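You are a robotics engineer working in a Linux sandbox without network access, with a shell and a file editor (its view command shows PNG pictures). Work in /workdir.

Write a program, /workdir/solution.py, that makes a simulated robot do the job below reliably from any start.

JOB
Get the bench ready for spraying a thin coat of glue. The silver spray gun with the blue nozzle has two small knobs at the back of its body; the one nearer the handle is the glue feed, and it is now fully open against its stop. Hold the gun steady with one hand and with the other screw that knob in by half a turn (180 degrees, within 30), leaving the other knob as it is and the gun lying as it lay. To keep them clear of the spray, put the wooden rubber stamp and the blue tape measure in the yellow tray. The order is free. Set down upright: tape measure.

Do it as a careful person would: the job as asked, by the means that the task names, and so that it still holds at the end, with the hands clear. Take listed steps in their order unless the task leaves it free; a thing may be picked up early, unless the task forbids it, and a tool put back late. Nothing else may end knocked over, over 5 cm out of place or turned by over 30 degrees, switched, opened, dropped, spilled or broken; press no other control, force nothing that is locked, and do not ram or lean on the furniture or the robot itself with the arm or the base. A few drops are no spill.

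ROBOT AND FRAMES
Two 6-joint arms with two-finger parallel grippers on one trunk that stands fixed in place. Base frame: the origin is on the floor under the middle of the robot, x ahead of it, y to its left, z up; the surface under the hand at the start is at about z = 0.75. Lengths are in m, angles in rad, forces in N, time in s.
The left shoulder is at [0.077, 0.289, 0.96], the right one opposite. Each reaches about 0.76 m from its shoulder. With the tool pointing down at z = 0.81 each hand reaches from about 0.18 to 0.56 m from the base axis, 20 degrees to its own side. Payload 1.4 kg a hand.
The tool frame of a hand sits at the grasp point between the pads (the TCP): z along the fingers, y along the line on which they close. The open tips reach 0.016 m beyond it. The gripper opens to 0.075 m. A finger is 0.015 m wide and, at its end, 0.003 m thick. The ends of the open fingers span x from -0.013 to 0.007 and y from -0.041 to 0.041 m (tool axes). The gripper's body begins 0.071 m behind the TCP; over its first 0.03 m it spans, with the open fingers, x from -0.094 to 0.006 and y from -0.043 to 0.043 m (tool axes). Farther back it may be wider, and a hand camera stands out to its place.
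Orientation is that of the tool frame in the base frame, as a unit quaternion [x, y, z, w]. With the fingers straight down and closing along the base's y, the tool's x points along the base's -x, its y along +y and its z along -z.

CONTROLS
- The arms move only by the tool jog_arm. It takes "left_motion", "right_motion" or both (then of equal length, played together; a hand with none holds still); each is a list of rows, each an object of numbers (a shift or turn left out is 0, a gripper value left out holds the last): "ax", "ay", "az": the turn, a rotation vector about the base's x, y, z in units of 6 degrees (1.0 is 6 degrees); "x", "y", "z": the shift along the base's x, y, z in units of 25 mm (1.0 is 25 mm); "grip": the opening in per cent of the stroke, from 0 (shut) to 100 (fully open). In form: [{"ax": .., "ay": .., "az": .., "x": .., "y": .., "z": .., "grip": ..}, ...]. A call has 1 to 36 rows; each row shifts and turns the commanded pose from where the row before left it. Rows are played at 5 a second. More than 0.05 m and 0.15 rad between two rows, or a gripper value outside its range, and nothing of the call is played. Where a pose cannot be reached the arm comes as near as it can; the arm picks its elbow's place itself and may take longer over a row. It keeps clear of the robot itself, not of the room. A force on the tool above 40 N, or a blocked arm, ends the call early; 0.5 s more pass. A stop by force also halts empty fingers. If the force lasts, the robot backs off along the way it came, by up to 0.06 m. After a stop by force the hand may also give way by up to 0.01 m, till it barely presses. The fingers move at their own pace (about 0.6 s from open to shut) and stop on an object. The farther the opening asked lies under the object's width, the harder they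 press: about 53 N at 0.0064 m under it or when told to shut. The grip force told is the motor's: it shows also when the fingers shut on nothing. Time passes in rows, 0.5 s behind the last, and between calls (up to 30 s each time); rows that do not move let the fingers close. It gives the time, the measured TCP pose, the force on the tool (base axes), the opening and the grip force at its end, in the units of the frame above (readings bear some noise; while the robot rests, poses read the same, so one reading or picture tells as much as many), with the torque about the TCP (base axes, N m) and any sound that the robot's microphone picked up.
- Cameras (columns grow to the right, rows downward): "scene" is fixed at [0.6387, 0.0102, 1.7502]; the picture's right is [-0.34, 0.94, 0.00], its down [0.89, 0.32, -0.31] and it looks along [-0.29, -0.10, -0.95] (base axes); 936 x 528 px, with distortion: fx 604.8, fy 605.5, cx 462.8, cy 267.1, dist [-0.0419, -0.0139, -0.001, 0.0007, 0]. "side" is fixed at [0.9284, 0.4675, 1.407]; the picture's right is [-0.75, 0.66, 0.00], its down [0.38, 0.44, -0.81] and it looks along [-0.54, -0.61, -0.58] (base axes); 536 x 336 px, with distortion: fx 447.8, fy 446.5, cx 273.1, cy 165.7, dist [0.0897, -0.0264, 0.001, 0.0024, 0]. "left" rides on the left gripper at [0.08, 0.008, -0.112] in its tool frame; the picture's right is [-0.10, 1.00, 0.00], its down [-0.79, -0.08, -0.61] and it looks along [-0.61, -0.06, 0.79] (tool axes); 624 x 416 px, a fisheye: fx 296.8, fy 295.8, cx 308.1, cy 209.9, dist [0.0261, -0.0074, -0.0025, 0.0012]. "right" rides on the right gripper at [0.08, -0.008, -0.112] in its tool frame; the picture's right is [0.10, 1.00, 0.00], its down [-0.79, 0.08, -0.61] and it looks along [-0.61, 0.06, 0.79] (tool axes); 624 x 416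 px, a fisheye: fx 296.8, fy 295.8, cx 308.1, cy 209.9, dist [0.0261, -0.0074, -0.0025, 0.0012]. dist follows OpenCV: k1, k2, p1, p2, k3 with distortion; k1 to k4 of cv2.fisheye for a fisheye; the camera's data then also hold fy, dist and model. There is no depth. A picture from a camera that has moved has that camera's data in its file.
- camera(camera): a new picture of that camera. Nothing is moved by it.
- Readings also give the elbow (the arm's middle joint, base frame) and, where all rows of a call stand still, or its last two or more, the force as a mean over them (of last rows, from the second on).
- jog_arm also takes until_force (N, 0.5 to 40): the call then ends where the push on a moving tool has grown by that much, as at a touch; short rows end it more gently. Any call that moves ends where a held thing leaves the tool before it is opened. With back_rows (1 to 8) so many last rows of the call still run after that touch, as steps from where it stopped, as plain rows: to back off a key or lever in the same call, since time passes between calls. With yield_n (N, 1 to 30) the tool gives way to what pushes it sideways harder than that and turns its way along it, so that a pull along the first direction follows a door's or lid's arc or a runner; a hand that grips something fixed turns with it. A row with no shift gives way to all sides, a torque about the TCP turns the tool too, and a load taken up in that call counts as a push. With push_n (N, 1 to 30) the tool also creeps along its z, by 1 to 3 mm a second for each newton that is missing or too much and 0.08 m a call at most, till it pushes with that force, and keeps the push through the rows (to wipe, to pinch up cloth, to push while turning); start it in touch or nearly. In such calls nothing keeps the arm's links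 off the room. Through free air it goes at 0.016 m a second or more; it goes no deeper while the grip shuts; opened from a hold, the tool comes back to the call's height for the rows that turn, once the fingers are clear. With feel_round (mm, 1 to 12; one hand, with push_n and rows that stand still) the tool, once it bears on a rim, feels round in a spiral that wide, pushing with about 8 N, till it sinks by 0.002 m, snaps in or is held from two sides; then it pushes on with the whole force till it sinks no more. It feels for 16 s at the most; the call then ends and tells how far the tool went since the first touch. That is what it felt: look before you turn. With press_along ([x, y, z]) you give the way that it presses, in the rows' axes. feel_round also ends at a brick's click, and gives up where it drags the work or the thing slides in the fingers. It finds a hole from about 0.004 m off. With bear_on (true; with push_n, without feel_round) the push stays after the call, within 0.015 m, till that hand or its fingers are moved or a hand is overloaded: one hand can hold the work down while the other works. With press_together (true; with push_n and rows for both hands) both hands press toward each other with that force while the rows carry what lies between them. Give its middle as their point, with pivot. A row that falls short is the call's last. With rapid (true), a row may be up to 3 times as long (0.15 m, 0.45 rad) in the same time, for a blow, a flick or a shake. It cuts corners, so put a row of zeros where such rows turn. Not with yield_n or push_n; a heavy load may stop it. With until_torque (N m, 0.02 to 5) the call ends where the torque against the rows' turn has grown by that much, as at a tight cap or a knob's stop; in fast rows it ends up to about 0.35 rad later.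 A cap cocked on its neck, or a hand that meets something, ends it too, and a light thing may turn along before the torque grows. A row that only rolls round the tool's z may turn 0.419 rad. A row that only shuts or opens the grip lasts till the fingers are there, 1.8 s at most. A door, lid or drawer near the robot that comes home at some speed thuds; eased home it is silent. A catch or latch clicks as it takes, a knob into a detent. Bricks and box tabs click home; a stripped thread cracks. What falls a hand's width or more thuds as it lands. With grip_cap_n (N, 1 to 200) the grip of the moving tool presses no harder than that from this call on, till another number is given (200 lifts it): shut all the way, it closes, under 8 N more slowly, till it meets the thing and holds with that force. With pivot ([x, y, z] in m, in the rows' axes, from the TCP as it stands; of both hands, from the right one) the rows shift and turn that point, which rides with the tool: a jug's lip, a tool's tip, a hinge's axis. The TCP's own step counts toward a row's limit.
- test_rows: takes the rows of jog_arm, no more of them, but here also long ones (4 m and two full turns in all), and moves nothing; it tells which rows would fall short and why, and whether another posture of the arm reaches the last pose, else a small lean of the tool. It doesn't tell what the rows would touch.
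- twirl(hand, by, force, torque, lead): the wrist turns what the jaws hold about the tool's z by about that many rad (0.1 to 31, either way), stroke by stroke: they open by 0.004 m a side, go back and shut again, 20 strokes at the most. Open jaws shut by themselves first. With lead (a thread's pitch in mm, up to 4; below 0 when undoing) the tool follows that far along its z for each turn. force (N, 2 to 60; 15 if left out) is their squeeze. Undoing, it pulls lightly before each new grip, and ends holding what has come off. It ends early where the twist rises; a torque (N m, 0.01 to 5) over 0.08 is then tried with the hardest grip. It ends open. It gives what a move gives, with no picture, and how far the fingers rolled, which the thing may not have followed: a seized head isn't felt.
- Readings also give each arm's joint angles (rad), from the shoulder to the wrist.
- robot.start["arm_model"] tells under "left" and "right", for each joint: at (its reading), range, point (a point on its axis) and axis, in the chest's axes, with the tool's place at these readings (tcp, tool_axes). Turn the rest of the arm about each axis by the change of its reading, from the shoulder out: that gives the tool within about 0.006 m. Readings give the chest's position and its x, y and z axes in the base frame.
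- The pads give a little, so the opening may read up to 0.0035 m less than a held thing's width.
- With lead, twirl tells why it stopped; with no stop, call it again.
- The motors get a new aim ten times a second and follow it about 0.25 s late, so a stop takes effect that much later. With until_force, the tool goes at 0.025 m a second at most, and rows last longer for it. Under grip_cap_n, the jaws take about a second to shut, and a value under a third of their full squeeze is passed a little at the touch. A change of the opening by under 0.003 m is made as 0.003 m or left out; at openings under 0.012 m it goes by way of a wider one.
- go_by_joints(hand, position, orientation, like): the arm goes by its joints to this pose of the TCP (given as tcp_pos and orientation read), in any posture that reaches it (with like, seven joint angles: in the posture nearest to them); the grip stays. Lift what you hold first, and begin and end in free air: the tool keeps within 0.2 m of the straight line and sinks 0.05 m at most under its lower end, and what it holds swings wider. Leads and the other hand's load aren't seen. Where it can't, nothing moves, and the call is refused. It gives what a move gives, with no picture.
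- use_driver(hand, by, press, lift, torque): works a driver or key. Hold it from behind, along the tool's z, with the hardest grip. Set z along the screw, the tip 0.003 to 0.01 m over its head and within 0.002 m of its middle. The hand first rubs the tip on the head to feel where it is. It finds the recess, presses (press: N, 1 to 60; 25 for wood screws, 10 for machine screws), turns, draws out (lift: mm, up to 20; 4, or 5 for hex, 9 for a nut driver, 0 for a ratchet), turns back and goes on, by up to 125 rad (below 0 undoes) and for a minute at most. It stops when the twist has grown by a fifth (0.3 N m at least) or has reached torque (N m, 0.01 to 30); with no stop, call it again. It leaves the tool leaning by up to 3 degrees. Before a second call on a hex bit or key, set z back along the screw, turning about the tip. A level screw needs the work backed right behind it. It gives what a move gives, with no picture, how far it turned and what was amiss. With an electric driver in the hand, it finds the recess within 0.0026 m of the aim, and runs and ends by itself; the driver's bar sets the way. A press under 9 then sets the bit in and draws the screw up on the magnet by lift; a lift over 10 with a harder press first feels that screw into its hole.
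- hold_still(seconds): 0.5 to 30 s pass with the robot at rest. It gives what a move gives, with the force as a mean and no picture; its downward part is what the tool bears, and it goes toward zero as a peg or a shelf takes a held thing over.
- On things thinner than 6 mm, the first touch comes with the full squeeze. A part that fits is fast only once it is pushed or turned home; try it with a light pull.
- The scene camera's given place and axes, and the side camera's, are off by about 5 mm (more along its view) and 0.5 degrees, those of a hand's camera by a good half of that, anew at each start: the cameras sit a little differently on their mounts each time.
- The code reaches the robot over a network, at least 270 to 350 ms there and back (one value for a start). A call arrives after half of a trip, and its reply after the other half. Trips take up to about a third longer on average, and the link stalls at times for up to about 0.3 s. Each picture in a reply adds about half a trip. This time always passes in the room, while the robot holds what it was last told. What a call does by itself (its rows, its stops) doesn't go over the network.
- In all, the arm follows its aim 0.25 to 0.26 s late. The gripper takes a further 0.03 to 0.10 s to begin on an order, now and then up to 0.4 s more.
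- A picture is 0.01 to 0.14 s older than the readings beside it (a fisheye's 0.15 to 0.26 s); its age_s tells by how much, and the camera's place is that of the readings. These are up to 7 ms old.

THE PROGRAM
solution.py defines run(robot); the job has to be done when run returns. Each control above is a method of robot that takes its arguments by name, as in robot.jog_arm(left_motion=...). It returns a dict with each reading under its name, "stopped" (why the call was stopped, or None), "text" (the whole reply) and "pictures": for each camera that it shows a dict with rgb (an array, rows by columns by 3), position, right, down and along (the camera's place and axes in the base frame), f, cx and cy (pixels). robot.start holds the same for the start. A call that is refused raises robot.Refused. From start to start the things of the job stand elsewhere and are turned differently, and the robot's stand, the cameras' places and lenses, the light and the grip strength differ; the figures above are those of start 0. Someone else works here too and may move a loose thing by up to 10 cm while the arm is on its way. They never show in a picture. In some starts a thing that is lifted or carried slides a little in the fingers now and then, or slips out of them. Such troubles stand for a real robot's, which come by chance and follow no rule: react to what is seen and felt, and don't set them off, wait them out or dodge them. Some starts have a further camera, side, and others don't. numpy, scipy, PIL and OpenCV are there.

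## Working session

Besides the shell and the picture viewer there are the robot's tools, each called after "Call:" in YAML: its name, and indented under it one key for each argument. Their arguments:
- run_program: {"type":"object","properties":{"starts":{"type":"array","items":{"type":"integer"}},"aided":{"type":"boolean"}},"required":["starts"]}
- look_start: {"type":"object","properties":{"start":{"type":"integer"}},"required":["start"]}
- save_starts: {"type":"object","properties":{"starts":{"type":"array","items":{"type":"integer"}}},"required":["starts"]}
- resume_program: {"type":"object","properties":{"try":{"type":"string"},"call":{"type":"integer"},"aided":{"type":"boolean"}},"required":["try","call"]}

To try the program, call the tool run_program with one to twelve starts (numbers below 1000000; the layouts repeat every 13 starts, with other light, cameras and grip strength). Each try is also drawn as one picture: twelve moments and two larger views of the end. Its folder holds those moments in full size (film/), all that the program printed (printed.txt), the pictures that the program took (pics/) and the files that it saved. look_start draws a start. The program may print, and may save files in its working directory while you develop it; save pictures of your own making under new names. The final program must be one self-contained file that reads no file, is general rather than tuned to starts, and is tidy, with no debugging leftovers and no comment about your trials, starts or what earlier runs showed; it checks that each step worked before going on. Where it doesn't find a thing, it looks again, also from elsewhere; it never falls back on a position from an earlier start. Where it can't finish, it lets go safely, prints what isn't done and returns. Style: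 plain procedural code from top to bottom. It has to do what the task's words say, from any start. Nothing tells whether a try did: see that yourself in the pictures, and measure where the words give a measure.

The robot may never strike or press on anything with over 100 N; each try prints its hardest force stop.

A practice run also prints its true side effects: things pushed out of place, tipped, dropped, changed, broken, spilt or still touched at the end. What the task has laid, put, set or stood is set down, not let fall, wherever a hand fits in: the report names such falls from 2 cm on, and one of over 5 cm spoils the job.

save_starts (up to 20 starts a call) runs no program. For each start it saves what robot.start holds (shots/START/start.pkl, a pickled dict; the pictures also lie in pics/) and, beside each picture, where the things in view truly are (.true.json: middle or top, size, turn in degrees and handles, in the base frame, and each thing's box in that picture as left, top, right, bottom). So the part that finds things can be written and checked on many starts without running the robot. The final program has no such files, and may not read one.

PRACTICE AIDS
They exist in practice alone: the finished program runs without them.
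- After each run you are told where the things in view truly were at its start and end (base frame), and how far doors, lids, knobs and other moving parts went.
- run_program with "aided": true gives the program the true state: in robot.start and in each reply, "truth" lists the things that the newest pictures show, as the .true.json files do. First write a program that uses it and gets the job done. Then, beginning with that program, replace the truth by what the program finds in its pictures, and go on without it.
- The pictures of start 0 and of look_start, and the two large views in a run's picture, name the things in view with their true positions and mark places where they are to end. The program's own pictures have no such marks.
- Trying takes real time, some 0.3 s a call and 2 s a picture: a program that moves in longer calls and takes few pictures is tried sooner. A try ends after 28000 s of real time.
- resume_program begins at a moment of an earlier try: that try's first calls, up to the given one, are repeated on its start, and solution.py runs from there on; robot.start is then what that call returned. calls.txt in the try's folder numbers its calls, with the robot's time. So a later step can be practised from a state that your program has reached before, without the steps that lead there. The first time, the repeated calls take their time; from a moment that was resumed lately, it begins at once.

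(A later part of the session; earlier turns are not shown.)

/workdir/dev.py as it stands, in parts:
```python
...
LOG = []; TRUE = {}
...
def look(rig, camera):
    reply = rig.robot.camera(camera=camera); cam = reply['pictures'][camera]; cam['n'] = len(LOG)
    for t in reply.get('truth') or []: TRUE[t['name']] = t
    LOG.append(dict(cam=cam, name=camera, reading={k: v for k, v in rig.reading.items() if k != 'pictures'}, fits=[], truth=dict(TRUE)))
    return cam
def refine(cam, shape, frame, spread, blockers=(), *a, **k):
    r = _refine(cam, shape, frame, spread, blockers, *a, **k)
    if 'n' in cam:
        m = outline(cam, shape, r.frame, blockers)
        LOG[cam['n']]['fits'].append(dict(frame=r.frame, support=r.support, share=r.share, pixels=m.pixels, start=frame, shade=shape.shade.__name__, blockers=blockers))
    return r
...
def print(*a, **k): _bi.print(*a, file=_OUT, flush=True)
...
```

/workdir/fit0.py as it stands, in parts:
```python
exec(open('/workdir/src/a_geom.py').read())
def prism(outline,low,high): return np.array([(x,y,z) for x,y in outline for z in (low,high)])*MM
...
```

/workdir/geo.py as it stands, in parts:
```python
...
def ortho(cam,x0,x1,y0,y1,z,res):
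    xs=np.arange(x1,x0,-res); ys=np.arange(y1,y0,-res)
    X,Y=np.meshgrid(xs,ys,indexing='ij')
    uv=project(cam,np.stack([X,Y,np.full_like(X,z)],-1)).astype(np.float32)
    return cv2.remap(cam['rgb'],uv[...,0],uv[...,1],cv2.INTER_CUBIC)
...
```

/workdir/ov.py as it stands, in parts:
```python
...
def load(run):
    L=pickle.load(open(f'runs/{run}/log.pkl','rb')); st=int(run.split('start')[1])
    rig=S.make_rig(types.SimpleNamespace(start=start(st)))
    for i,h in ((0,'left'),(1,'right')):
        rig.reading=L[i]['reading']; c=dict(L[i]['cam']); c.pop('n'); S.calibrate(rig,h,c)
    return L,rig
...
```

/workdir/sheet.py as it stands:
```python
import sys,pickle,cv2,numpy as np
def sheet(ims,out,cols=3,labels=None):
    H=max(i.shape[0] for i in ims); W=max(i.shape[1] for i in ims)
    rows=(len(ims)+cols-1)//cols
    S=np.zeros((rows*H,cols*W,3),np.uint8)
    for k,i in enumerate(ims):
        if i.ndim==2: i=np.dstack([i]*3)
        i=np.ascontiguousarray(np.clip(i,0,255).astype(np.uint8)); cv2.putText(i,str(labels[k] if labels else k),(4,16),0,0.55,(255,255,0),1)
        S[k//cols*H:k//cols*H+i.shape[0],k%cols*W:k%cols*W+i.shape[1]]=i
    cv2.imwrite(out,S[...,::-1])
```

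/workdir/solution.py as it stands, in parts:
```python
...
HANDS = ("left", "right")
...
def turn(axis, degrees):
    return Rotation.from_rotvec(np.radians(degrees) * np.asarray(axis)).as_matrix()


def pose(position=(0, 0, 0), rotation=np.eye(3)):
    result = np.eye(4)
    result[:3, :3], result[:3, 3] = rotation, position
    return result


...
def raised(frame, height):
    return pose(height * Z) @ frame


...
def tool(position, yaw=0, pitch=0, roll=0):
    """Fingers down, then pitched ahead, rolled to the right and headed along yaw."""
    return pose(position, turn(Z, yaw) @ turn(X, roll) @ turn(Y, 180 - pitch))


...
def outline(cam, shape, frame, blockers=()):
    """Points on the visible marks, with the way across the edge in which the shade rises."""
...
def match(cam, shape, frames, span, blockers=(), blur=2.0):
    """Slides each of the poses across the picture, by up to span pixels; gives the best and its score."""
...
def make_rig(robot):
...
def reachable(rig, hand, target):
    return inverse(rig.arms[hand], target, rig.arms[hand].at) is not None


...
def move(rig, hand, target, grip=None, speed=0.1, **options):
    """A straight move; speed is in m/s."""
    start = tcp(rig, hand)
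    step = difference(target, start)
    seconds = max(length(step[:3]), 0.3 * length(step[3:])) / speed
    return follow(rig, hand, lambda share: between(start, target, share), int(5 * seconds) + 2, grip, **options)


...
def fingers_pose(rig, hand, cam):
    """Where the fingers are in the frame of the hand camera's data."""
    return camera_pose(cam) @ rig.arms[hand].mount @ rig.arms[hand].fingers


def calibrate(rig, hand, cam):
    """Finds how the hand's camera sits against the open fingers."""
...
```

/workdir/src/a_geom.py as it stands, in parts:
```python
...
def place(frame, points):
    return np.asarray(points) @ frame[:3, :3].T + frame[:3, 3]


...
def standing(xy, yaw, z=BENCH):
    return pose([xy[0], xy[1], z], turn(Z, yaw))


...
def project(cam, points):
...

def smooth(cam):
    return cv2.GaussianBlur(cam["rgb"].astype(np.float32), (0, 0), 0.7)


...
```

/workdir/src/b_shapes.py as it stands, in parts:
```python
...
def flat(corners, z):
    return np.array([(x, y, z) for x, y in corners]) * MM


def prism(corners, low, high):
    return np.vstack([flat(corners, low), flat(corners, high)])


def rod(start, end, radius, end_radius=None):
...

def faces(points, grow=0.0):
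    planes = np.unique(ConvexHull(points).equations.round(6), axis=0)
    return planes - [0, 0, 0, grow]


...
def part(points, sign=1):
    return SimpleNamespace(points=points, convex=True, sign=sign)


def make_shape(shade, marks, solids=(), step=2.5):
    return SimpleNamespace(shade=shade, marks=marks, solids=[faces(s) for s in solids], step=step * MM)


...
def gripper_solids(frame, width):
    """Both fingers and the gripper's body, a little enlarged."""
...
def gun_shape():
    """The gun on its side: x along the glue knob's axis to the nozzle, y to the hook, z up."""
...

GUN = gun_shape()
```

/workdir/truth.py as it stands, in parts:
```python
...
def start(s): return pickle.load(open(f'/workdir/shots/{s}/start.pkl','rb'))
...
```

View /workdir/v/a.png

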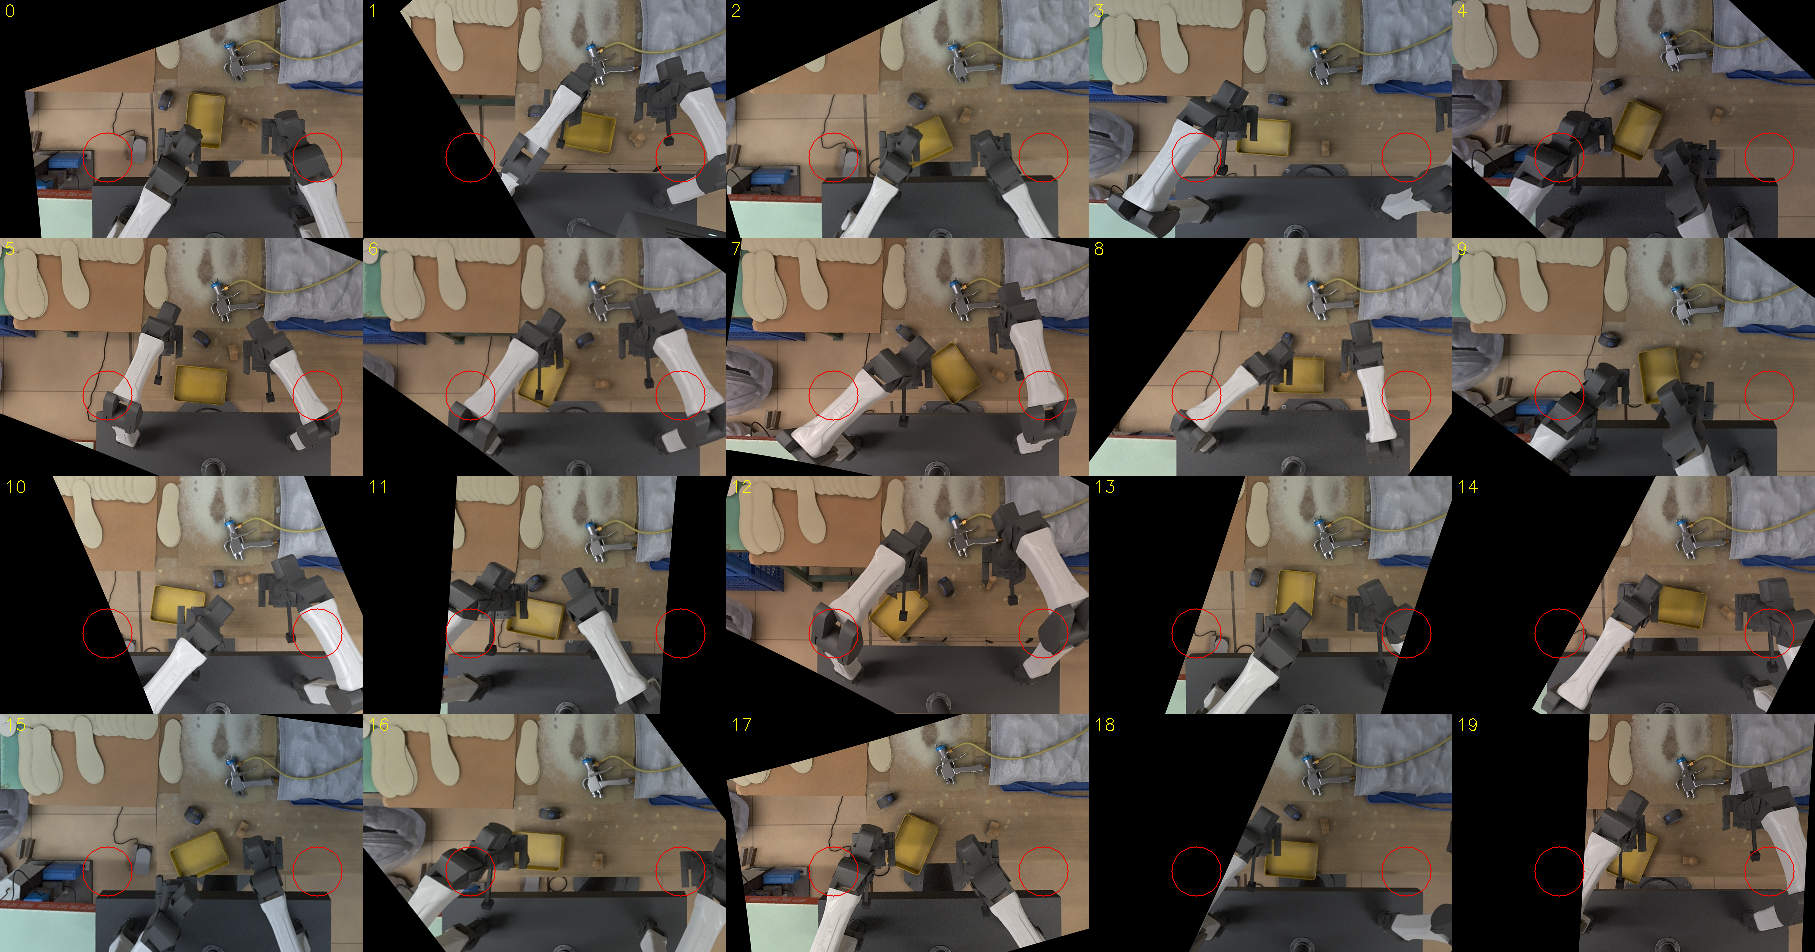

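```bash
cd /workdir && cat > x4.py <<'EOF'


def run(robot):
    rig = make_rig(robot)
    park = {h: tool([0.27, s * 0.47, 0.98], -s * 40) for h, s in (('left', 1), ('right', -1))}
    for h in HANDS: move(rig, h, park[h], speed=0.2, free=True)
    for h in HANDS: print(h, calibrate(rig, h, look(rig, h)), rig.arms[h].fingers[:3, 3] * 1000)
    look(rig, 'scene')
    if 'side' in robot.start['pictures']: look(rig, 'side')
    for name in ('check stamp', 'tape measure', 'heel pad tray'):
        t = TRUE[name]; c = np.array(t['centre']); h = 'left' if c[1] > 0 else 'right'
        s = 1 if h == 'left' else -1
        radial = np.degrees(np.arctan2(c[1] - 0.3 * s, c[0] - 0.06))
        yaw = radial if name != 'tape measure' else radial + (t['yaw'] - radial + 90) % 180 - 90
        for z in (0.91, 0.865):
            for pitch in (0, 8, 16):
                T = tool([c[0], c[1], z]) ; T = pose(T[:3, 3], turn(Z, radial) @ turn(Y, -pitch) @ turn(Z, yaw - radial) @ turn(Y, 180))
                if reachable(rig, h, T): break
            else: print('unreachable', name); continue
            move(rig, h, T, speed=0.2, free=True); look(rig, h); LOG[-1]['what'] = name; LOG[-1]['fingers'] = fingers_pose(rig, h, LOG[-1]['cam'])
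        move(rig, h, raised(T, 0.04), speed=0.2)
        move(rig, h, park[h], speed=0.2)
EOF
cat src/[a-z]_*.py x4.py dev.py > solution.py
```

```text
(no output)
```

Call:
run_program:
  starts: [21,23,24,25,26,28,30,32]
  aided: true

```text
start 21: the program ran to its end; ended at 31 s after 16 calls; force stops 0; side effects: none; picture: runs/014_start21/film.png
truly, at the start (base frame, m): glue spray gun middle [0.618, -0.128, 0.771], turned 21.0 degrees; glue flow knob middle [0.527, -0.111, 0.765], turned to 360.0 degrees (shut 0.0, open 360.0); check stamp middle [0.306, -0.194, 0.789], turned 151.0 degrees; pad tray top [0.298, -0.006, 0.754], turned -91.0 degrees; tape measure middle [0.431, 0.041, 0.783], turned -22.0 degrees; heel pad tray middle [0.298, -0.006, 0.77], turned -91.0 degrees; spray width knob middle [0.527, -0.088, 0.765], turned to 180.0 degrees (shut 0.0, open 180.0); spray gun trigger middle [0.624, -0.126, 0.771], turned to -0.0 degrees (shut 0.0, open 16.0); crumpled film scrap middle [0.718, -0.259, 0.755]; blue crate lid middle [0.658, -0.495, 0.757], turned -90.0 degrees; woven sack of foam blanks middle [0.708, -0.491, 0.824], turned -89.0 degrees; yellow glue hose middle [0.769, -0.456, 0.901]
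truly, at the end (base frame, m): glue spray gun middle [0.618, -0.128, 0.771], turned 21.0 degrees; glue flow knob middle [0.527, -0.111, 0.765], turned to 360.0 degrees (shut 0.0, open 360.0); check stamp middle [0.306, -0.194, 0.789], turned 151.0 degrees; pad tray top [0.298, -0.006, 0.754], turned -91.0 degrees; tape measure middle [0.431, 0.041, 0.783], turned -22.0 degrees; heel pad tray middle [0.298, -0.006, 0.77], turned -91.0 degrees; spray width knob middle [0.527, -0.088, 0.765], turned to 180.0 degrees (shut 0.0, open 180.0); spray gun trigger middle [0.624, -0.126, 0.771], turned to -0.0 degrees (shut 0.0, open 16.0); medium foam insole middle [0.696, 0.176, 0.755], turned -179.0 degrees; medium foam insole middle [0.7, 0.179, 0.758], turned -180.0 degrees; blue air hose middle [0.591, -0.649, 0.797]; rubber band middle [0.784, -0.178, 0.756], turned -75.0 degrees; crumpled film scrap middle [0.718, -0.259, 0.755]
truly, parts that move: glue flow knob turns from 0 (shut) to 360 (open) degrees: 360 at the start, 360 to 360 on the way, 360 at the end; spray width knob turns from 0 (shut) to 180 (open) degrees: 180 at the start, 180 to 180 on the way, 180 at the end; spray gun trigger turns from 0 (shut) to 16 (open) degrees: -0 at the start, -0 to -0 on the way, -0 at the end

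start 23: the program ran to its end; ended at 50 s after 24 calls; force stops 0; side effects: none; picture: runs/014_start23/film.png
truly, at the start (base frame, m): glue spray gun middle [0.618, -0.128, 0.771], turned 21.0 degrees; glue flow knob middle [0.527, -0.111, 0.765], turned to 360.0 degrees (shut 0.0, open 360.0); check stamp middle [0.442, -0.127, 0.789], turned -76.0 degrees; pad tray top [0.336, 0.145, 0.754], turned -99.0 degrees; tape measure middle [0.442, -0.016, 0.783], turned -174.0 degrees; heel pad tray middle [0.336, 0.145, 0.77], turned -99.0 degrees; spray width knob middle [0.527, -0.088, 0.765], turned to 180.0 degrees (shut 0.0, open 180.0); blue air hose middle [0.591, -0.649, 0.797]; medium foam insole middle [0.696, 0.176, 0.755], turned -179.0 degrees; medium foam insole middle [0.7, 0.179, 0.758], turned -180.0 degrees
truly, at the end (base frame, m): glue spray gun middle [0.618, -0.128, 0.771], turned 21.0 degrees; glue flow knob middle [0.527, -0.111, 0.765], turned to 360.0 degrees (shut 0.0, open 360.0); check stamp middle [0.442, -0.127, 0.789], turned -76.0 degrees; pad tray top [0.336, 0.145, 0.754], turned -99.0 degrees; tape measure middle [0.442, -0.016, 0.783], turned -174.0 degrees; heel pad tray middle [0.336, 0.145, 0.77], turned -99.0 degrees; blue air hose middle [0.591, -0.649, 0.797]
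truly, parts that move: glue flow knob turns from 0 (shut) to 360 (open) degrees: 360 at the start, 360 to 360 on the way, 360 at the end; spray width knob turns from 0 (shut) to 180 (open) degrees: 180 at the start, 180 to 180 on the way, 180 at the end; spray gun trigger turns from 0 (shut) to 16 (open) degrees: -0 at the start, -0 to -0 on the way, -0 at the end

start 24: the program ran to its end; ended at 49 s after 24 calls; force stops 0; side effects: none; picture: runs/014_start24/film.png
truly, at the start (base frame, m): glue spray gun middle [0.618, -0.128, 0.771], turned 21.0 degrees; glue flow knob middle [0.527, -0.111, 0.765], turned to 360.0 degrees (shut 0.0, open 360.0); check stamp middle [0.263, -0.006, 0.789], turned -21.0 degrees; pad tray top [0.294, 0.151, 0.754], turned 79.0 degrees; tape measure middle [0.431, 0.155, 0.783], turned -47.0 degrees; heel pad tray middle [0.294, 0.151, 0.77], turned 79.0 degrees; blue air hose middle [0.591, -0.649, 0.797]; spray width knob middle [0.527, -0.088, 0.765], turned to 180.0 degrees (shut 0.0, open 180.0); medium foam insole middle [0.696, 0.176, 0.755], turned -179.0 degrees; medium foam insole middle [0.7, 0.179, 0.758], turned -180.0 degrees
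truly, at the end (base frame, m): glue spray gun middle [0.618, -0.128, 0.771], turned 21.0 degrees; glue flow knob middle [0.527, -0.111, 0.765], turned to 360.0 degrees (shut 0.0, open 360.0); check stamp middle [0.263, -0.006, 0.789], turned -21.0 degrees; pad tray top [0.294, 0.151, 0.754], turned 79.0 degrees; tape measure middle [0.431, 0.155, 0.783], turned -47.0 degrees; heel pad tray middle [0.294, 0.151, 0.77], turned 79.0 degrees; blue air hose middle [0.591, -0.649, 0.797]
truly, parts that move: glue flow knob turns from 0 (shut) to 360 (open) degrees: 360 at the start, 360 to 360 on the way, 360 at the end; spray width knob turns from 0 (shut) to 180 (open) degrees: 180 at the start, 180 to 180 on the way, 180 at the end; spray gun trigger turns from 0 (shut) to 16 (open) degrees: -0 at the start, -0 to -0 on the way, -0 at the end

start 25: the program ran to its end; ended at 49 s after 24 calls; force stops 0; side effects: none; picture: runs/014_start25/film.png
truly, at the start (base frame, m): glue spray gun middle [0.618, -0.128, 0.771], turned 21.0 degrees; glue flow knob middle [0.527, -0.111, 0.765], turned to 360.0 degrees (shut 0.0, open 360.0); check stamp middle [0.423, -0.204, 0.789], turned 151.0 degrees; pad tray top [0.299, 0.151, 0.754], turned -41.0 degrees; tape measure middle [0.397, -0.03, 0.783], turned 32.0 degrees; heel pad tray middle [0.299, 0.151, 0.77], turned -41.0 degrees; blue air hose middle [0.591, -0.649, 0.797]; spray width knob middle [0.527, -0.088, 0.765], turned to 180.0 degrees (shut 0.0, open 180.0); medium foam insole middle [0.696, 0.176, 0.755], turned -179.0 degrees; medium foam insole middle [0.7, 0.179, 0.758], turned -180.0 degrees; blue crate lid middle [0.658, -0.495, 0.757], turned -90.0 degrees; woven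 sack of foam blanks middle [0.708, -0.491, 0.824], turned -89.0 degrees; spray gun trigger middle [0.624, -0.126, 0.771], turned to -0.0 degrees (shut 0.0, open 16.0)
truly, at the end (base frame, m): glue spray gun middle [0.618, -0.128, 0.771], turned 21.0 degrees; glue flow knob middle [0.527, -0.111, 0.765], turned to 360.0 degrees (shut 0.0, open 360.0); check stamp middle [0.423, -0.204, 0.789], turned 151.0 degrees; pad tray top [0.299, 0.151, 0.754], turned -41.0 degrees; tape measure middle [0.397, -0.03, 0.783], turned 32.0 degrees; heel pad tray middle [0.299, 0.151, 0.77], turned -41.0 degrees; blue air hose middle [0.591, -0.649, 0.797]; blue crate lid middle [0.658, -0.495, 0.757], turned -90.0 degrees
truly, parts that move: glue flow knob turns from 0 (shut) to 360 (open) degrees: 360 at the start, 360 to 360 on the way, 360 at the end; spray width knob turns from 0 (shut) to 180 (open) degrees: 180 at the start, 180 to 180 on the way, 180 at the end; spray gun trigger turns from 0 (shut) to 16 (open) degrees: -0 at the start, -0 to -0 on the way, -0 at the end

start 26: the program ran to its end; ended at 53 s after 24 calls; force stops 0; side effects: none; picture: runs/014_start26/film.png
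truly, at the start (base frame, m): glue spray gun middle [0.618, -0.128, 0.771], turned 21.0 degrees; glue flow knob middle [0.527, -0.111, 0.765], turned to 360.0 degrees (shut 0.0, open 360.0); check stamp middle [0.349, -0.141, 0.789], turned -112.0 degrees; pad tray top [0.372, 0.037, 0.754], turned 174.0 degrees; tape measure middle [0.448, 0.185, 0.783], turned 161.0 degrees; heel pad tray middle [0.372, 0.037, 0.77], turned 174.0 degrees; spray width knob middle [0.527, -0.088, 0.765], turned to 180.0 degrees (shut 0.0, open 180.0); spray gun trigger middle [0.624, -0.126, 0.771], turned to -0.0 degrees (shut 0.0, open 16.0); crumpled film scrap middle [0.718, -0.259, 0.755]; medium foam insole middle [0.696, 0.176, 0.755], turned -179.0 degrees; medium foam insole middle [0.7, 0.179, 0.758], turned -180.0 degrees
truly, at the end (base frame, m): glue spray gun middle [0.618, -0.128, 0.771], turned 21.0 degrees; glue flow knob middle [0.527, -0.111, 0.765], turned to 360.0 degrees (shut 0.0, open 360.0); check stamp middle [0.349, -0.141, 0.789], turned -112.0 degrees; pad tray top [0.372, 0.037, 0.754], turned 174.0 degrees; tape measure middle [0.448, 0.185, 0.783], turned 161.0 degrees; blue air hose middle [0.591, -0.649, 0.797]; blue crate lid middle [0.658, -0.495, 0.757], turned -90.0 degrees
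truly, parts that move: glue flow knob turns from 0 (shut) to 360 (open) degrees: 360 at the start, 360 to 360 on the way, 360 at the end; spray width knob turns from 0 (shut) to 180 (open) degrees: 180 at the start, 180 to 180 on the way, 180 at the end; spray gun trigger turns from 0 (shut) to 16 (open) degrees: -0 at the start, -0 to -0 on the way, -0 at the end

start 28: the program ran to its end; ended at 54 s after 24 calls; force stops 0; side effects: none; picture: runs/014_start28/film.png
truly, at the start (base frame, m): glue spray gun middle [0.618, -0.128, 0.771], turned 21.0 degrees; glue flow knob middle [0.527, -0.111, 0.765], turned to 360.0 degrees (shut 0.0, open 360.0); check stamp middle [0.39, -0.107, 0.789], turned -27.0 degrees; pad tray top [0.289, 0.061, 0.754], turned 114.0 degrees; tape measure middle [0.448, 0.083, 0.783], turned -122.0 degrees; heel pad tray middle [0.289, 0.061, 0.77], turned 114.0 degrees; spray width knob middle [0.527, -0.088, 0.765], turned to 180.0 degrees (shut 0.0, open 180.0); spray gun trigger middle [0.624, -0.126, 0.771], turned to -0.0 degrees (shut 0.0, open 16.0); medium foam insole middle [0.696, 0.176, 0.755], turned -179.0 degrees; medium foam insole middle [0.7, 0.179, 0.758], turned -180.0 degrees
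truly, at the end (base frame, m): glue spray gun middle [0.618, -0.128, 0.771], turned 21.0 degrees; glue flow knob middle [0.527, -0.111, 0.765], turned to 360.0 degrees (shut 0.0, open 360.0); check stamp middle [0.39, -0.107, 0.789], turned -27.0 degrees; pad tray top [0.289, 0.061, 0.754], turned 114.0 degrees; tape measure middle [0.448, 0.083, 0.783], turned -122.0 degrees; blue air hose middle [0.591, -0.649, 0.797]
truly, parts that move: glue flow knob turns from 0 (shut) to 360 (open) degrees: 360 at the start, 360 to 360 on the way, 360 at the end; spray width knob turns from 0 (shut) to 180 (open) degrees: 180 at the start, 180 to 180 on the way, 180 at the end; spray gun trigger turns from 0 (shut) to 16 (open) degrees: -0 at the start, -0 to -0 on the way, -0 at the end

start 30: the program ran to its end; ended at 49 s after 24 calls; force stops 0; side effects: none; picture: runs/014_start30/film.png
truly, at the start (base frame, m): glue spray gun middle [0.668, -0.078, 0.771], turned 21.0 degrees; glue flow knob middle [0.577, -0.061, 0.765], turned to 360.0 degrees (shut 0.0, open 360.0); check stamp middle [0.39, -0.214, 0.789], turned 159.0 degrees; pad tray top [0.339, 0.103, 0.754], turned -24.0 degrees; tape measure middle [0.508, 0.202, 0.783], turned -60.0 degrees; heel pad tray middle [0.339, 0.103, 0.77], turned -24.0 degrees; spray width knob middle [0.577, -0.039, 0.765], turned to 180.0 degrees (shut 0.0, open 180.0); spray gun trigger middle [0.674, -0.076, 0.771], turned to -0.0 degrees (shut 0.0, open 16.0)
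truly, at the end (base frame, m): glue spray gun middle [0.668, -0.078, 0.771], turned 21.0 degrees; glue flow knob middle [0.577, -0.061, 0.765], turned to 360.0 degrees (shut 0.0, open 360.0); check stamp middle [0.39, -0.214, 0.789], turned 159.0 degrees; pad tray top [0.339, 0.103, 0.754], turned -24.0 degrees; tape measure middle [0.508, 0.202, 0.783], turned -60.0 degrees; blue air hose middle [0.641, -0.599, 0.797]; heel pad tray middle [0.339, 0.103, 0.77], turned -24.0 degrees
truly, parts that move: glue flow knob turns from 0 (shut) to 360 (open) degrees: 360 at the start, 360 to 360 on the way, 360 at the end; spray width knob turns from 0 (shut) to 180 (open) degrees: 180 at the start, 180 to 180 on the way, 180 at the end; spray gun trigger turns from 0 (shut) to 16 (open) degrees: -0 at the start, -0 to -0 on the way, -0 at the end

start 32: the program ran to its end; ended at 51 s after 24 calls; force stops 0; side effects: none; picture: runs/014_start32/film.png
truly, at the start (base frame, m): glue spray gun middle [0.618, -0.128, 0.771], turned 21.0 degrees; glue flow knob middle [0.527, -0.111, 0.765], turned to 360.0 degrees (shut 0.0, open 360.0); check stamp middle [0.27, -0.099, 0.789], turned -93.0 degrees; pad tray top [0.295, 0.134, 0.754], turned -24.0 degrees; tape measure middle [0.441, -0.027, 0.783], turned 116.0 degrees; heel pad tray middle [0.295, 0.134, 0.77], turned -24.0 degrees; spray width knob middle [0.527, -0.088, 0.765], turned to 180.0 degrees (shut 0.0, open 180.0); spray gun trigger middle [0.624, -0.126, 0.771], turned to -0.0 degrees (shut 0.0, open 16.0); crumpled film scrap middle [0.718, -0.259, 0.755]; medium foam insole middle [0.696, 0.176, 0.755], turned -179.0 degrees; medium foam insole middle [0.7, 0.179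, 0.758], turned -180.0 degrees
truly, at the end (base frame, m): glue spray gun middle [0.618, -0.128, 0.771], turned 21.0 degrees; glue flow knob middle [0.527, -0.111, 0.765], turned to 360.0 degrees (shut 0.0, open 360.0); check stamp middle [0.27, -0.099, 0.789], turned -93.0 degrees; pad tray top [0.295, 0.134, 0.754], turned -24.0 degrees; tape measure middle [0.441, -0.027, 0.783], turned 116.0 degrees; heel pad tray middle [0.295, 0.134, 0.77], turned -24.0 degrees; blue air hose middle [0.591, -0.649, 0.797]; blue crate lid middle [0.658, -0.495, 0.757], turned -90.0 degrees
truly, parts that move: glue flow knob turns from 0 (shut) to 360 (open) degrees: 360 at the start, 360 to 360 on the way, 360 at the end; spray width knob turns from 0 (shut) to 180 (open) degrees: 180 at the start, 180 to 180 on the way, 180 at the end; spray gun trigger turns from 0 (shut) to 16 (open) degrees: -0 at the start, -0 to -0 on the way, -0 at the end
```

```bash
cd /workdir && for s in 21 23 24 25 26 28 30 32; do echo == $s $(cat runs/014_start$s/out.txt | tr '\n' ';' | cut -c1-260); done; python3 - <<'EOF'
import pickle,cv2,numpy as np, solution as S
from sheet import sheet
ims=[];lab=[]
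for s in (23,24,26,28,32):
    L=pickle.load(open(f'runs/014_start{s}/log.pkl','rb'))
    for i in (4,5,6,7):
        e=L[i]; im=e['cam']['rgb'][20:270,150:470]
        ims.append(np.clip(cv2.resize(im,None,fx=1.4,fy=1.4,interpolation=cv2.INTER_CUBIC)*1.3,0,255)); lab.append(f'{s} {i}')
sheet(ims,'v/a.png',4,lab)
EOF
```

```text
== 21 left True [ 0.6 1.1 -0.5];right True [ -1.5 0.9 0.1];UNFINISHED the left hand cannot reach where it has to go;
== 23 left True [ 2.9 1.4 -1.8];right True [ 3.1 -0.3 0.8];
== 24 left True [ -0.1 -5.1 -2.5];right True [ -2.2 1.1 1.3];
== 25 left True [ -4.0 0.6 3.4];right True [ 2.3 0.3 -3.6];
== 26 left True [ 1.1 1.7 0.4];right True [ 3.2 -1.0 1.6];
== 28 left True [ -2.6 -1.0 -0.5];right True [ 0.9 -2.8 -4.3];
== 30 left True [ 2.8 -0.4 -0.9];right True [ 1.5 0.9 0.8];
== 32 left True [ -2.3 -2.4 -0.3];right True [ 5.9 -0.2 -0.5];
```

View /workdir/v/a.png

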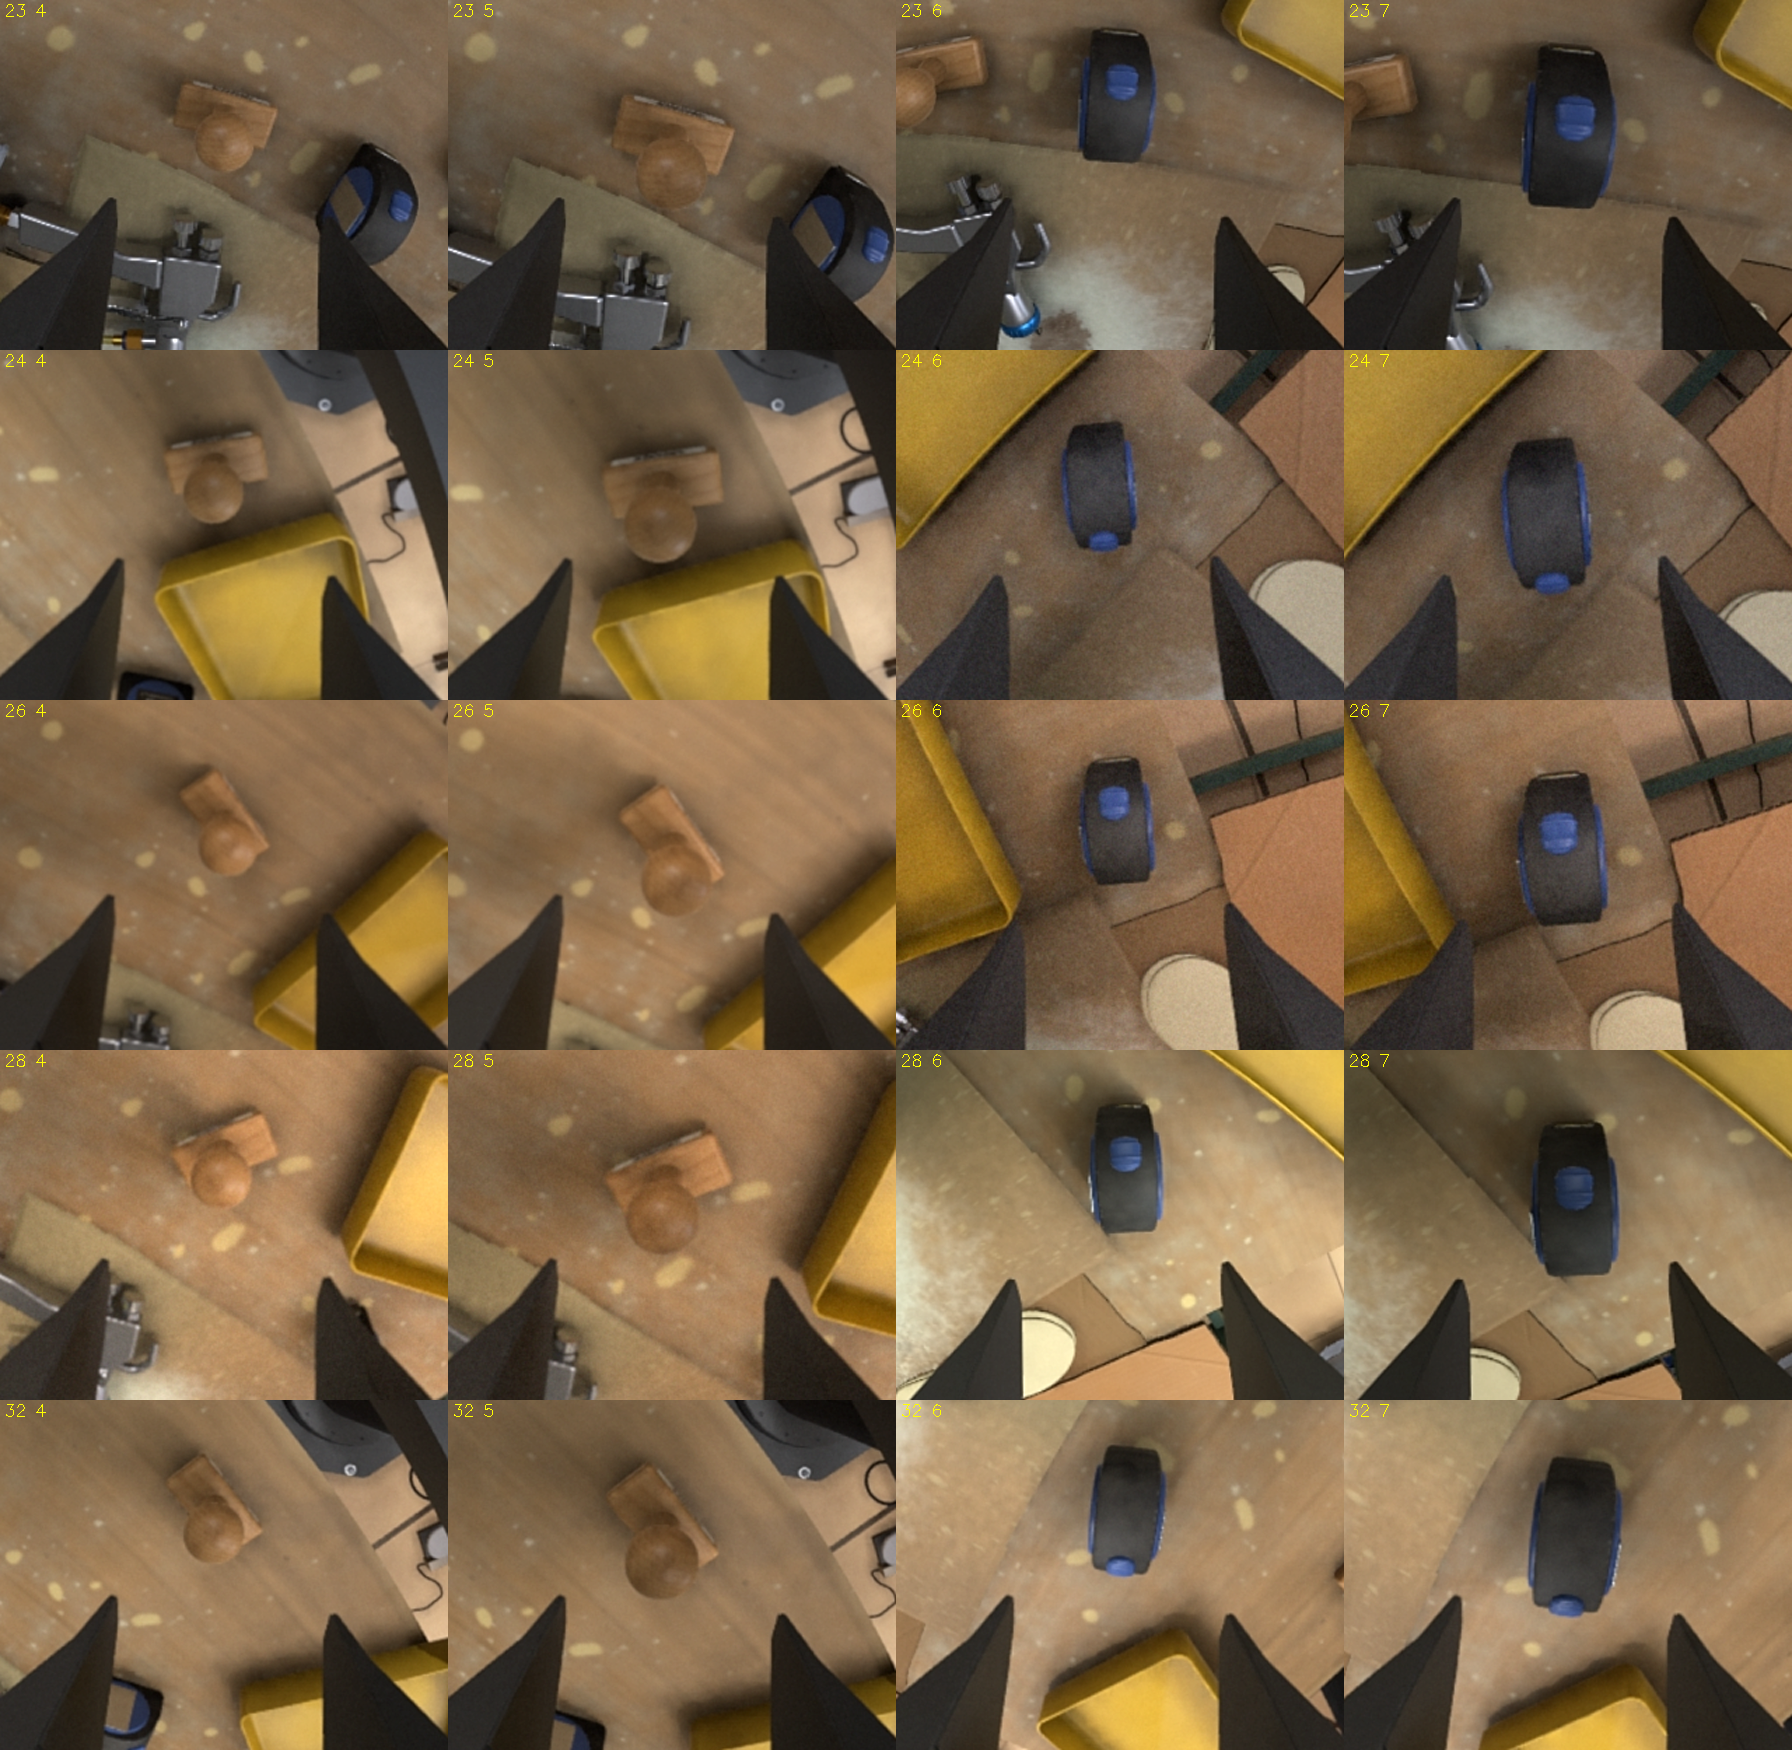

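```bash
cd /workdir && cat > c3.py <<'EOF'
import pickle,cv2,numpy as np, solution as S, geo
from sheet import sheet
ims=[];lab=[]
def ch(im,sig):
    l=np.log(cv2.GaussianBlur(im.astype(np.float32),(0,0),sig)+8)
    out=[]
    for c,g in ((l[...,0]-l[...,2],500),(l[...,0]-l[...,1],1000)):
        out.append(np.dstack([128+(c-np.median(c))*g]*3))
    return out
for s in (23,24,26,28,32):
    L=pickle.load(open(f'runs/014_start{s}/log.pkl','rb'))
    im=L[5]['cam']['rgb'][30:230,210:410]
    o=geo.ortho(L[2]['cam'],0.18,0.62,-0.32,0.3,0.78,0.002)
    ims.append(np.hstack([cv2.resize(x,(310,310)) for x in ch(im,1.0)]+[o[:310]]+[x[:310] for x in ch(o,1.0)][:2] if o.shape[0]>=310 else [cv2.resize(x,(220,220)) for x in ch(im,1.0)]+[o[:220]]+[x[:220] for x in ch(o,1.0)])); lab.append(s)
sheet(ims,'v/a.png',1,lab)
EOF
python3 c3.py
```

```text
(no output)
```

View /workdir/v/a.png

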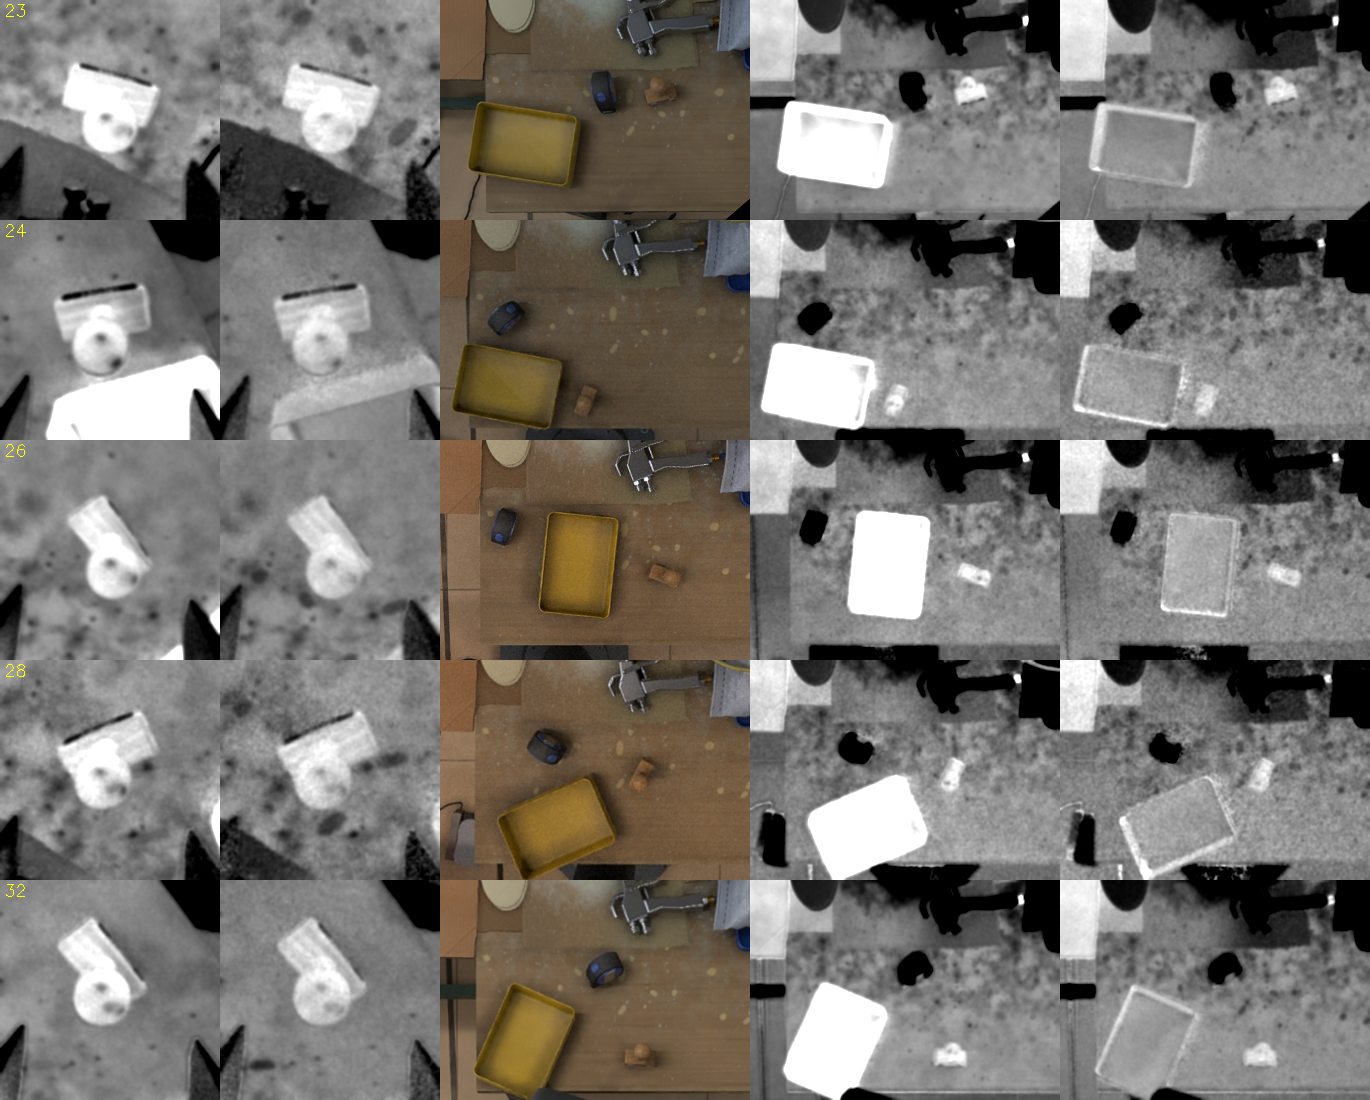

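```bash
cd /workdir && python3 - <<'EOF'
s=open('src/a_geom.py').read()
a=s.index("def smooth(")
s=s[:a]+'''def levels(cam):
    return np.log(cv2.GaussianBlur(cam["rgb"].astype(np.float32), (0, 0), 0.7) + 8)


def blueness(cam):
    return levels(cam) @ np.float32([-1, 0, 1])


def yellowness(cam):
    return levels(cam) @ np.float32([0, 0.5, -0.5])


def orangeness(cam):
    return cv2.GaussianBlur(levels(cam), (0, 0), 0.8) @ np.float32([2.5, -2.8, 0.3])


def darkness(cam):
    return -np.exp(levels(cam)).max(-1) / 250
'''
open('src/a_geom.py','w').write(s)
s=open('src/b_shapes.py').read()
s=s.replace("def faces(",'''def ball(centre, radius):
    rings = np.linspace(-1.4, 1.4, 11)
    return np.vstack([rod(centre + radius * np.sin(a) * Z, centre + radius * np.sin(b) * Z,
                          radius * np.cos(a), radius * np.cos(b)) for a, b in zip(rings[:-1], rings[1:])])


def rounded(long, wide, radius):
    """The corners of a rectangle with rounded corners."""
    angles = np.radians(np.arange(4)[:, None] * 90 + [1, 30, 60, 89]).ravel()
    ways = np.c_[np.cos(angles), np.sin(angles)]
    return np.sign(ways) * [long / 2 - radius, wide / 2 - radius] + radius * ways


def faces(''')
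s=s.replace("GUN = gun_shape()",'''def stamp_shape(r=15.0, zc=62.0, top=22.0, low=2.0):
    parts = [prism(rounded(62, 32, 3), low, top), ball(zc * Z, r)]
    return make_shape(orangeness, [part(p) for p in parts], parts)


def tape_shape(L=70, H=65, R=24, t=14.0, d=16.0, r=25):
    side = rounded(L, H, R) + [0, H / 2]
    case = prism(np.vstack([side, [(-L / 2 + 6, 0), (L / 2 - 6, 0)]]), -t, t)[:, [0, 2, 1]]
    return make_shape(blueness, [part(np.vstack([case, rod((0, -d, H / 2), (0, d, H / 2), r)]))])


def tray_shape(inset=3.0, R=14):
    walls = np.vstack([flat(rounded(200 - 2 * inset, 140 - 2 * inset, R), 1), flat(rounded(200, 140, R), 40)])
    return make_shape(yellowness, [part(walls)], step=5)


GUN, STAMP, TAPE, TRAY = gun_shape(), stamp_shape(), tape_shape(), tray_shape()''')
open('src/b_shapes.py','w').write(s)
EOF
cat src/[a-z]_*.py x4.py dev.py > solution.py; cat src/[a-z]_*.py > lib.py
cat > f1.py <<'EOF'
import pickle,cv2,numpy as np, lib as S,sys
from sheet import sheet
np.set_printoptions(precision=1,suppress=True,linewidth=200)
def views(name,idx):
    V=[]
    for s in (21,23,24,25,26,28,30,32):
        L=pickle.load(open(f'runs/014_start{s}/log.pkl','rb'))
        t=L[-1]['truth'][name]; F=S.standing(t['centre'],t['yaw'])
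        for i in idx:
            if i<len(L):
                e=L[i]; bl=S.gripper_solids(e['fingers'],0.075) if 'fingers' in e else []
                V.append((f'{s} {i}',e['cam'],F,bl))
    return V
SP=[.012,.012,.008,.05,.05,.2]
def draw(cam,shape,F,bl,r=70,size=300):
    u=S.project(cam,S.place(F,[0,0,0.035])); z=size/(2*r)
    im=cv2.resize(cv2.getRectSubPix(cam['rgb'],(2*r,2*r),(float(u[0]),float(u[1]))),(size,size),interpolation=cv2.INTER_CUBIC)
    im=np.ascontiguousarray(np.clip(im*1.4,0,255).astype(np.uint8))
    for p in S.outline(cam,shape,F,bl).pixels: cv2.circle(im,tuple(np.round((p-u)*z+size/2-.5).astype(int).tolist()),1,(0,255,0),-1)
    return im
if __name__=='__main__':
    ims=[];lab=[]
    for name,shape,idx,r in (('check stamp',S.STAMP,(5,),70),('tape measure',S.TAPE,(7,),75),('tape measure',S.TAPE,(3,),25),('heel pad tray',S.TRAY,(8,),200)):
        for l,cam,F,bl in views(name,idx)[:6]:
            st,sc=S.match(cam,shape,[F],40 if cam['model']=='fisheye' else 10,bl)
            f=S.refine(cam,shape,st,SP,bl)
            ims.append(draw(cam,shape,f.frame,bl,r)); lab.append(l+' %.2f %.2f'%(sc,f.support))
    sheet(ims,'v/a.png',6,lab)
EOF
python3 f1.py
```

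```text
(no output)
```

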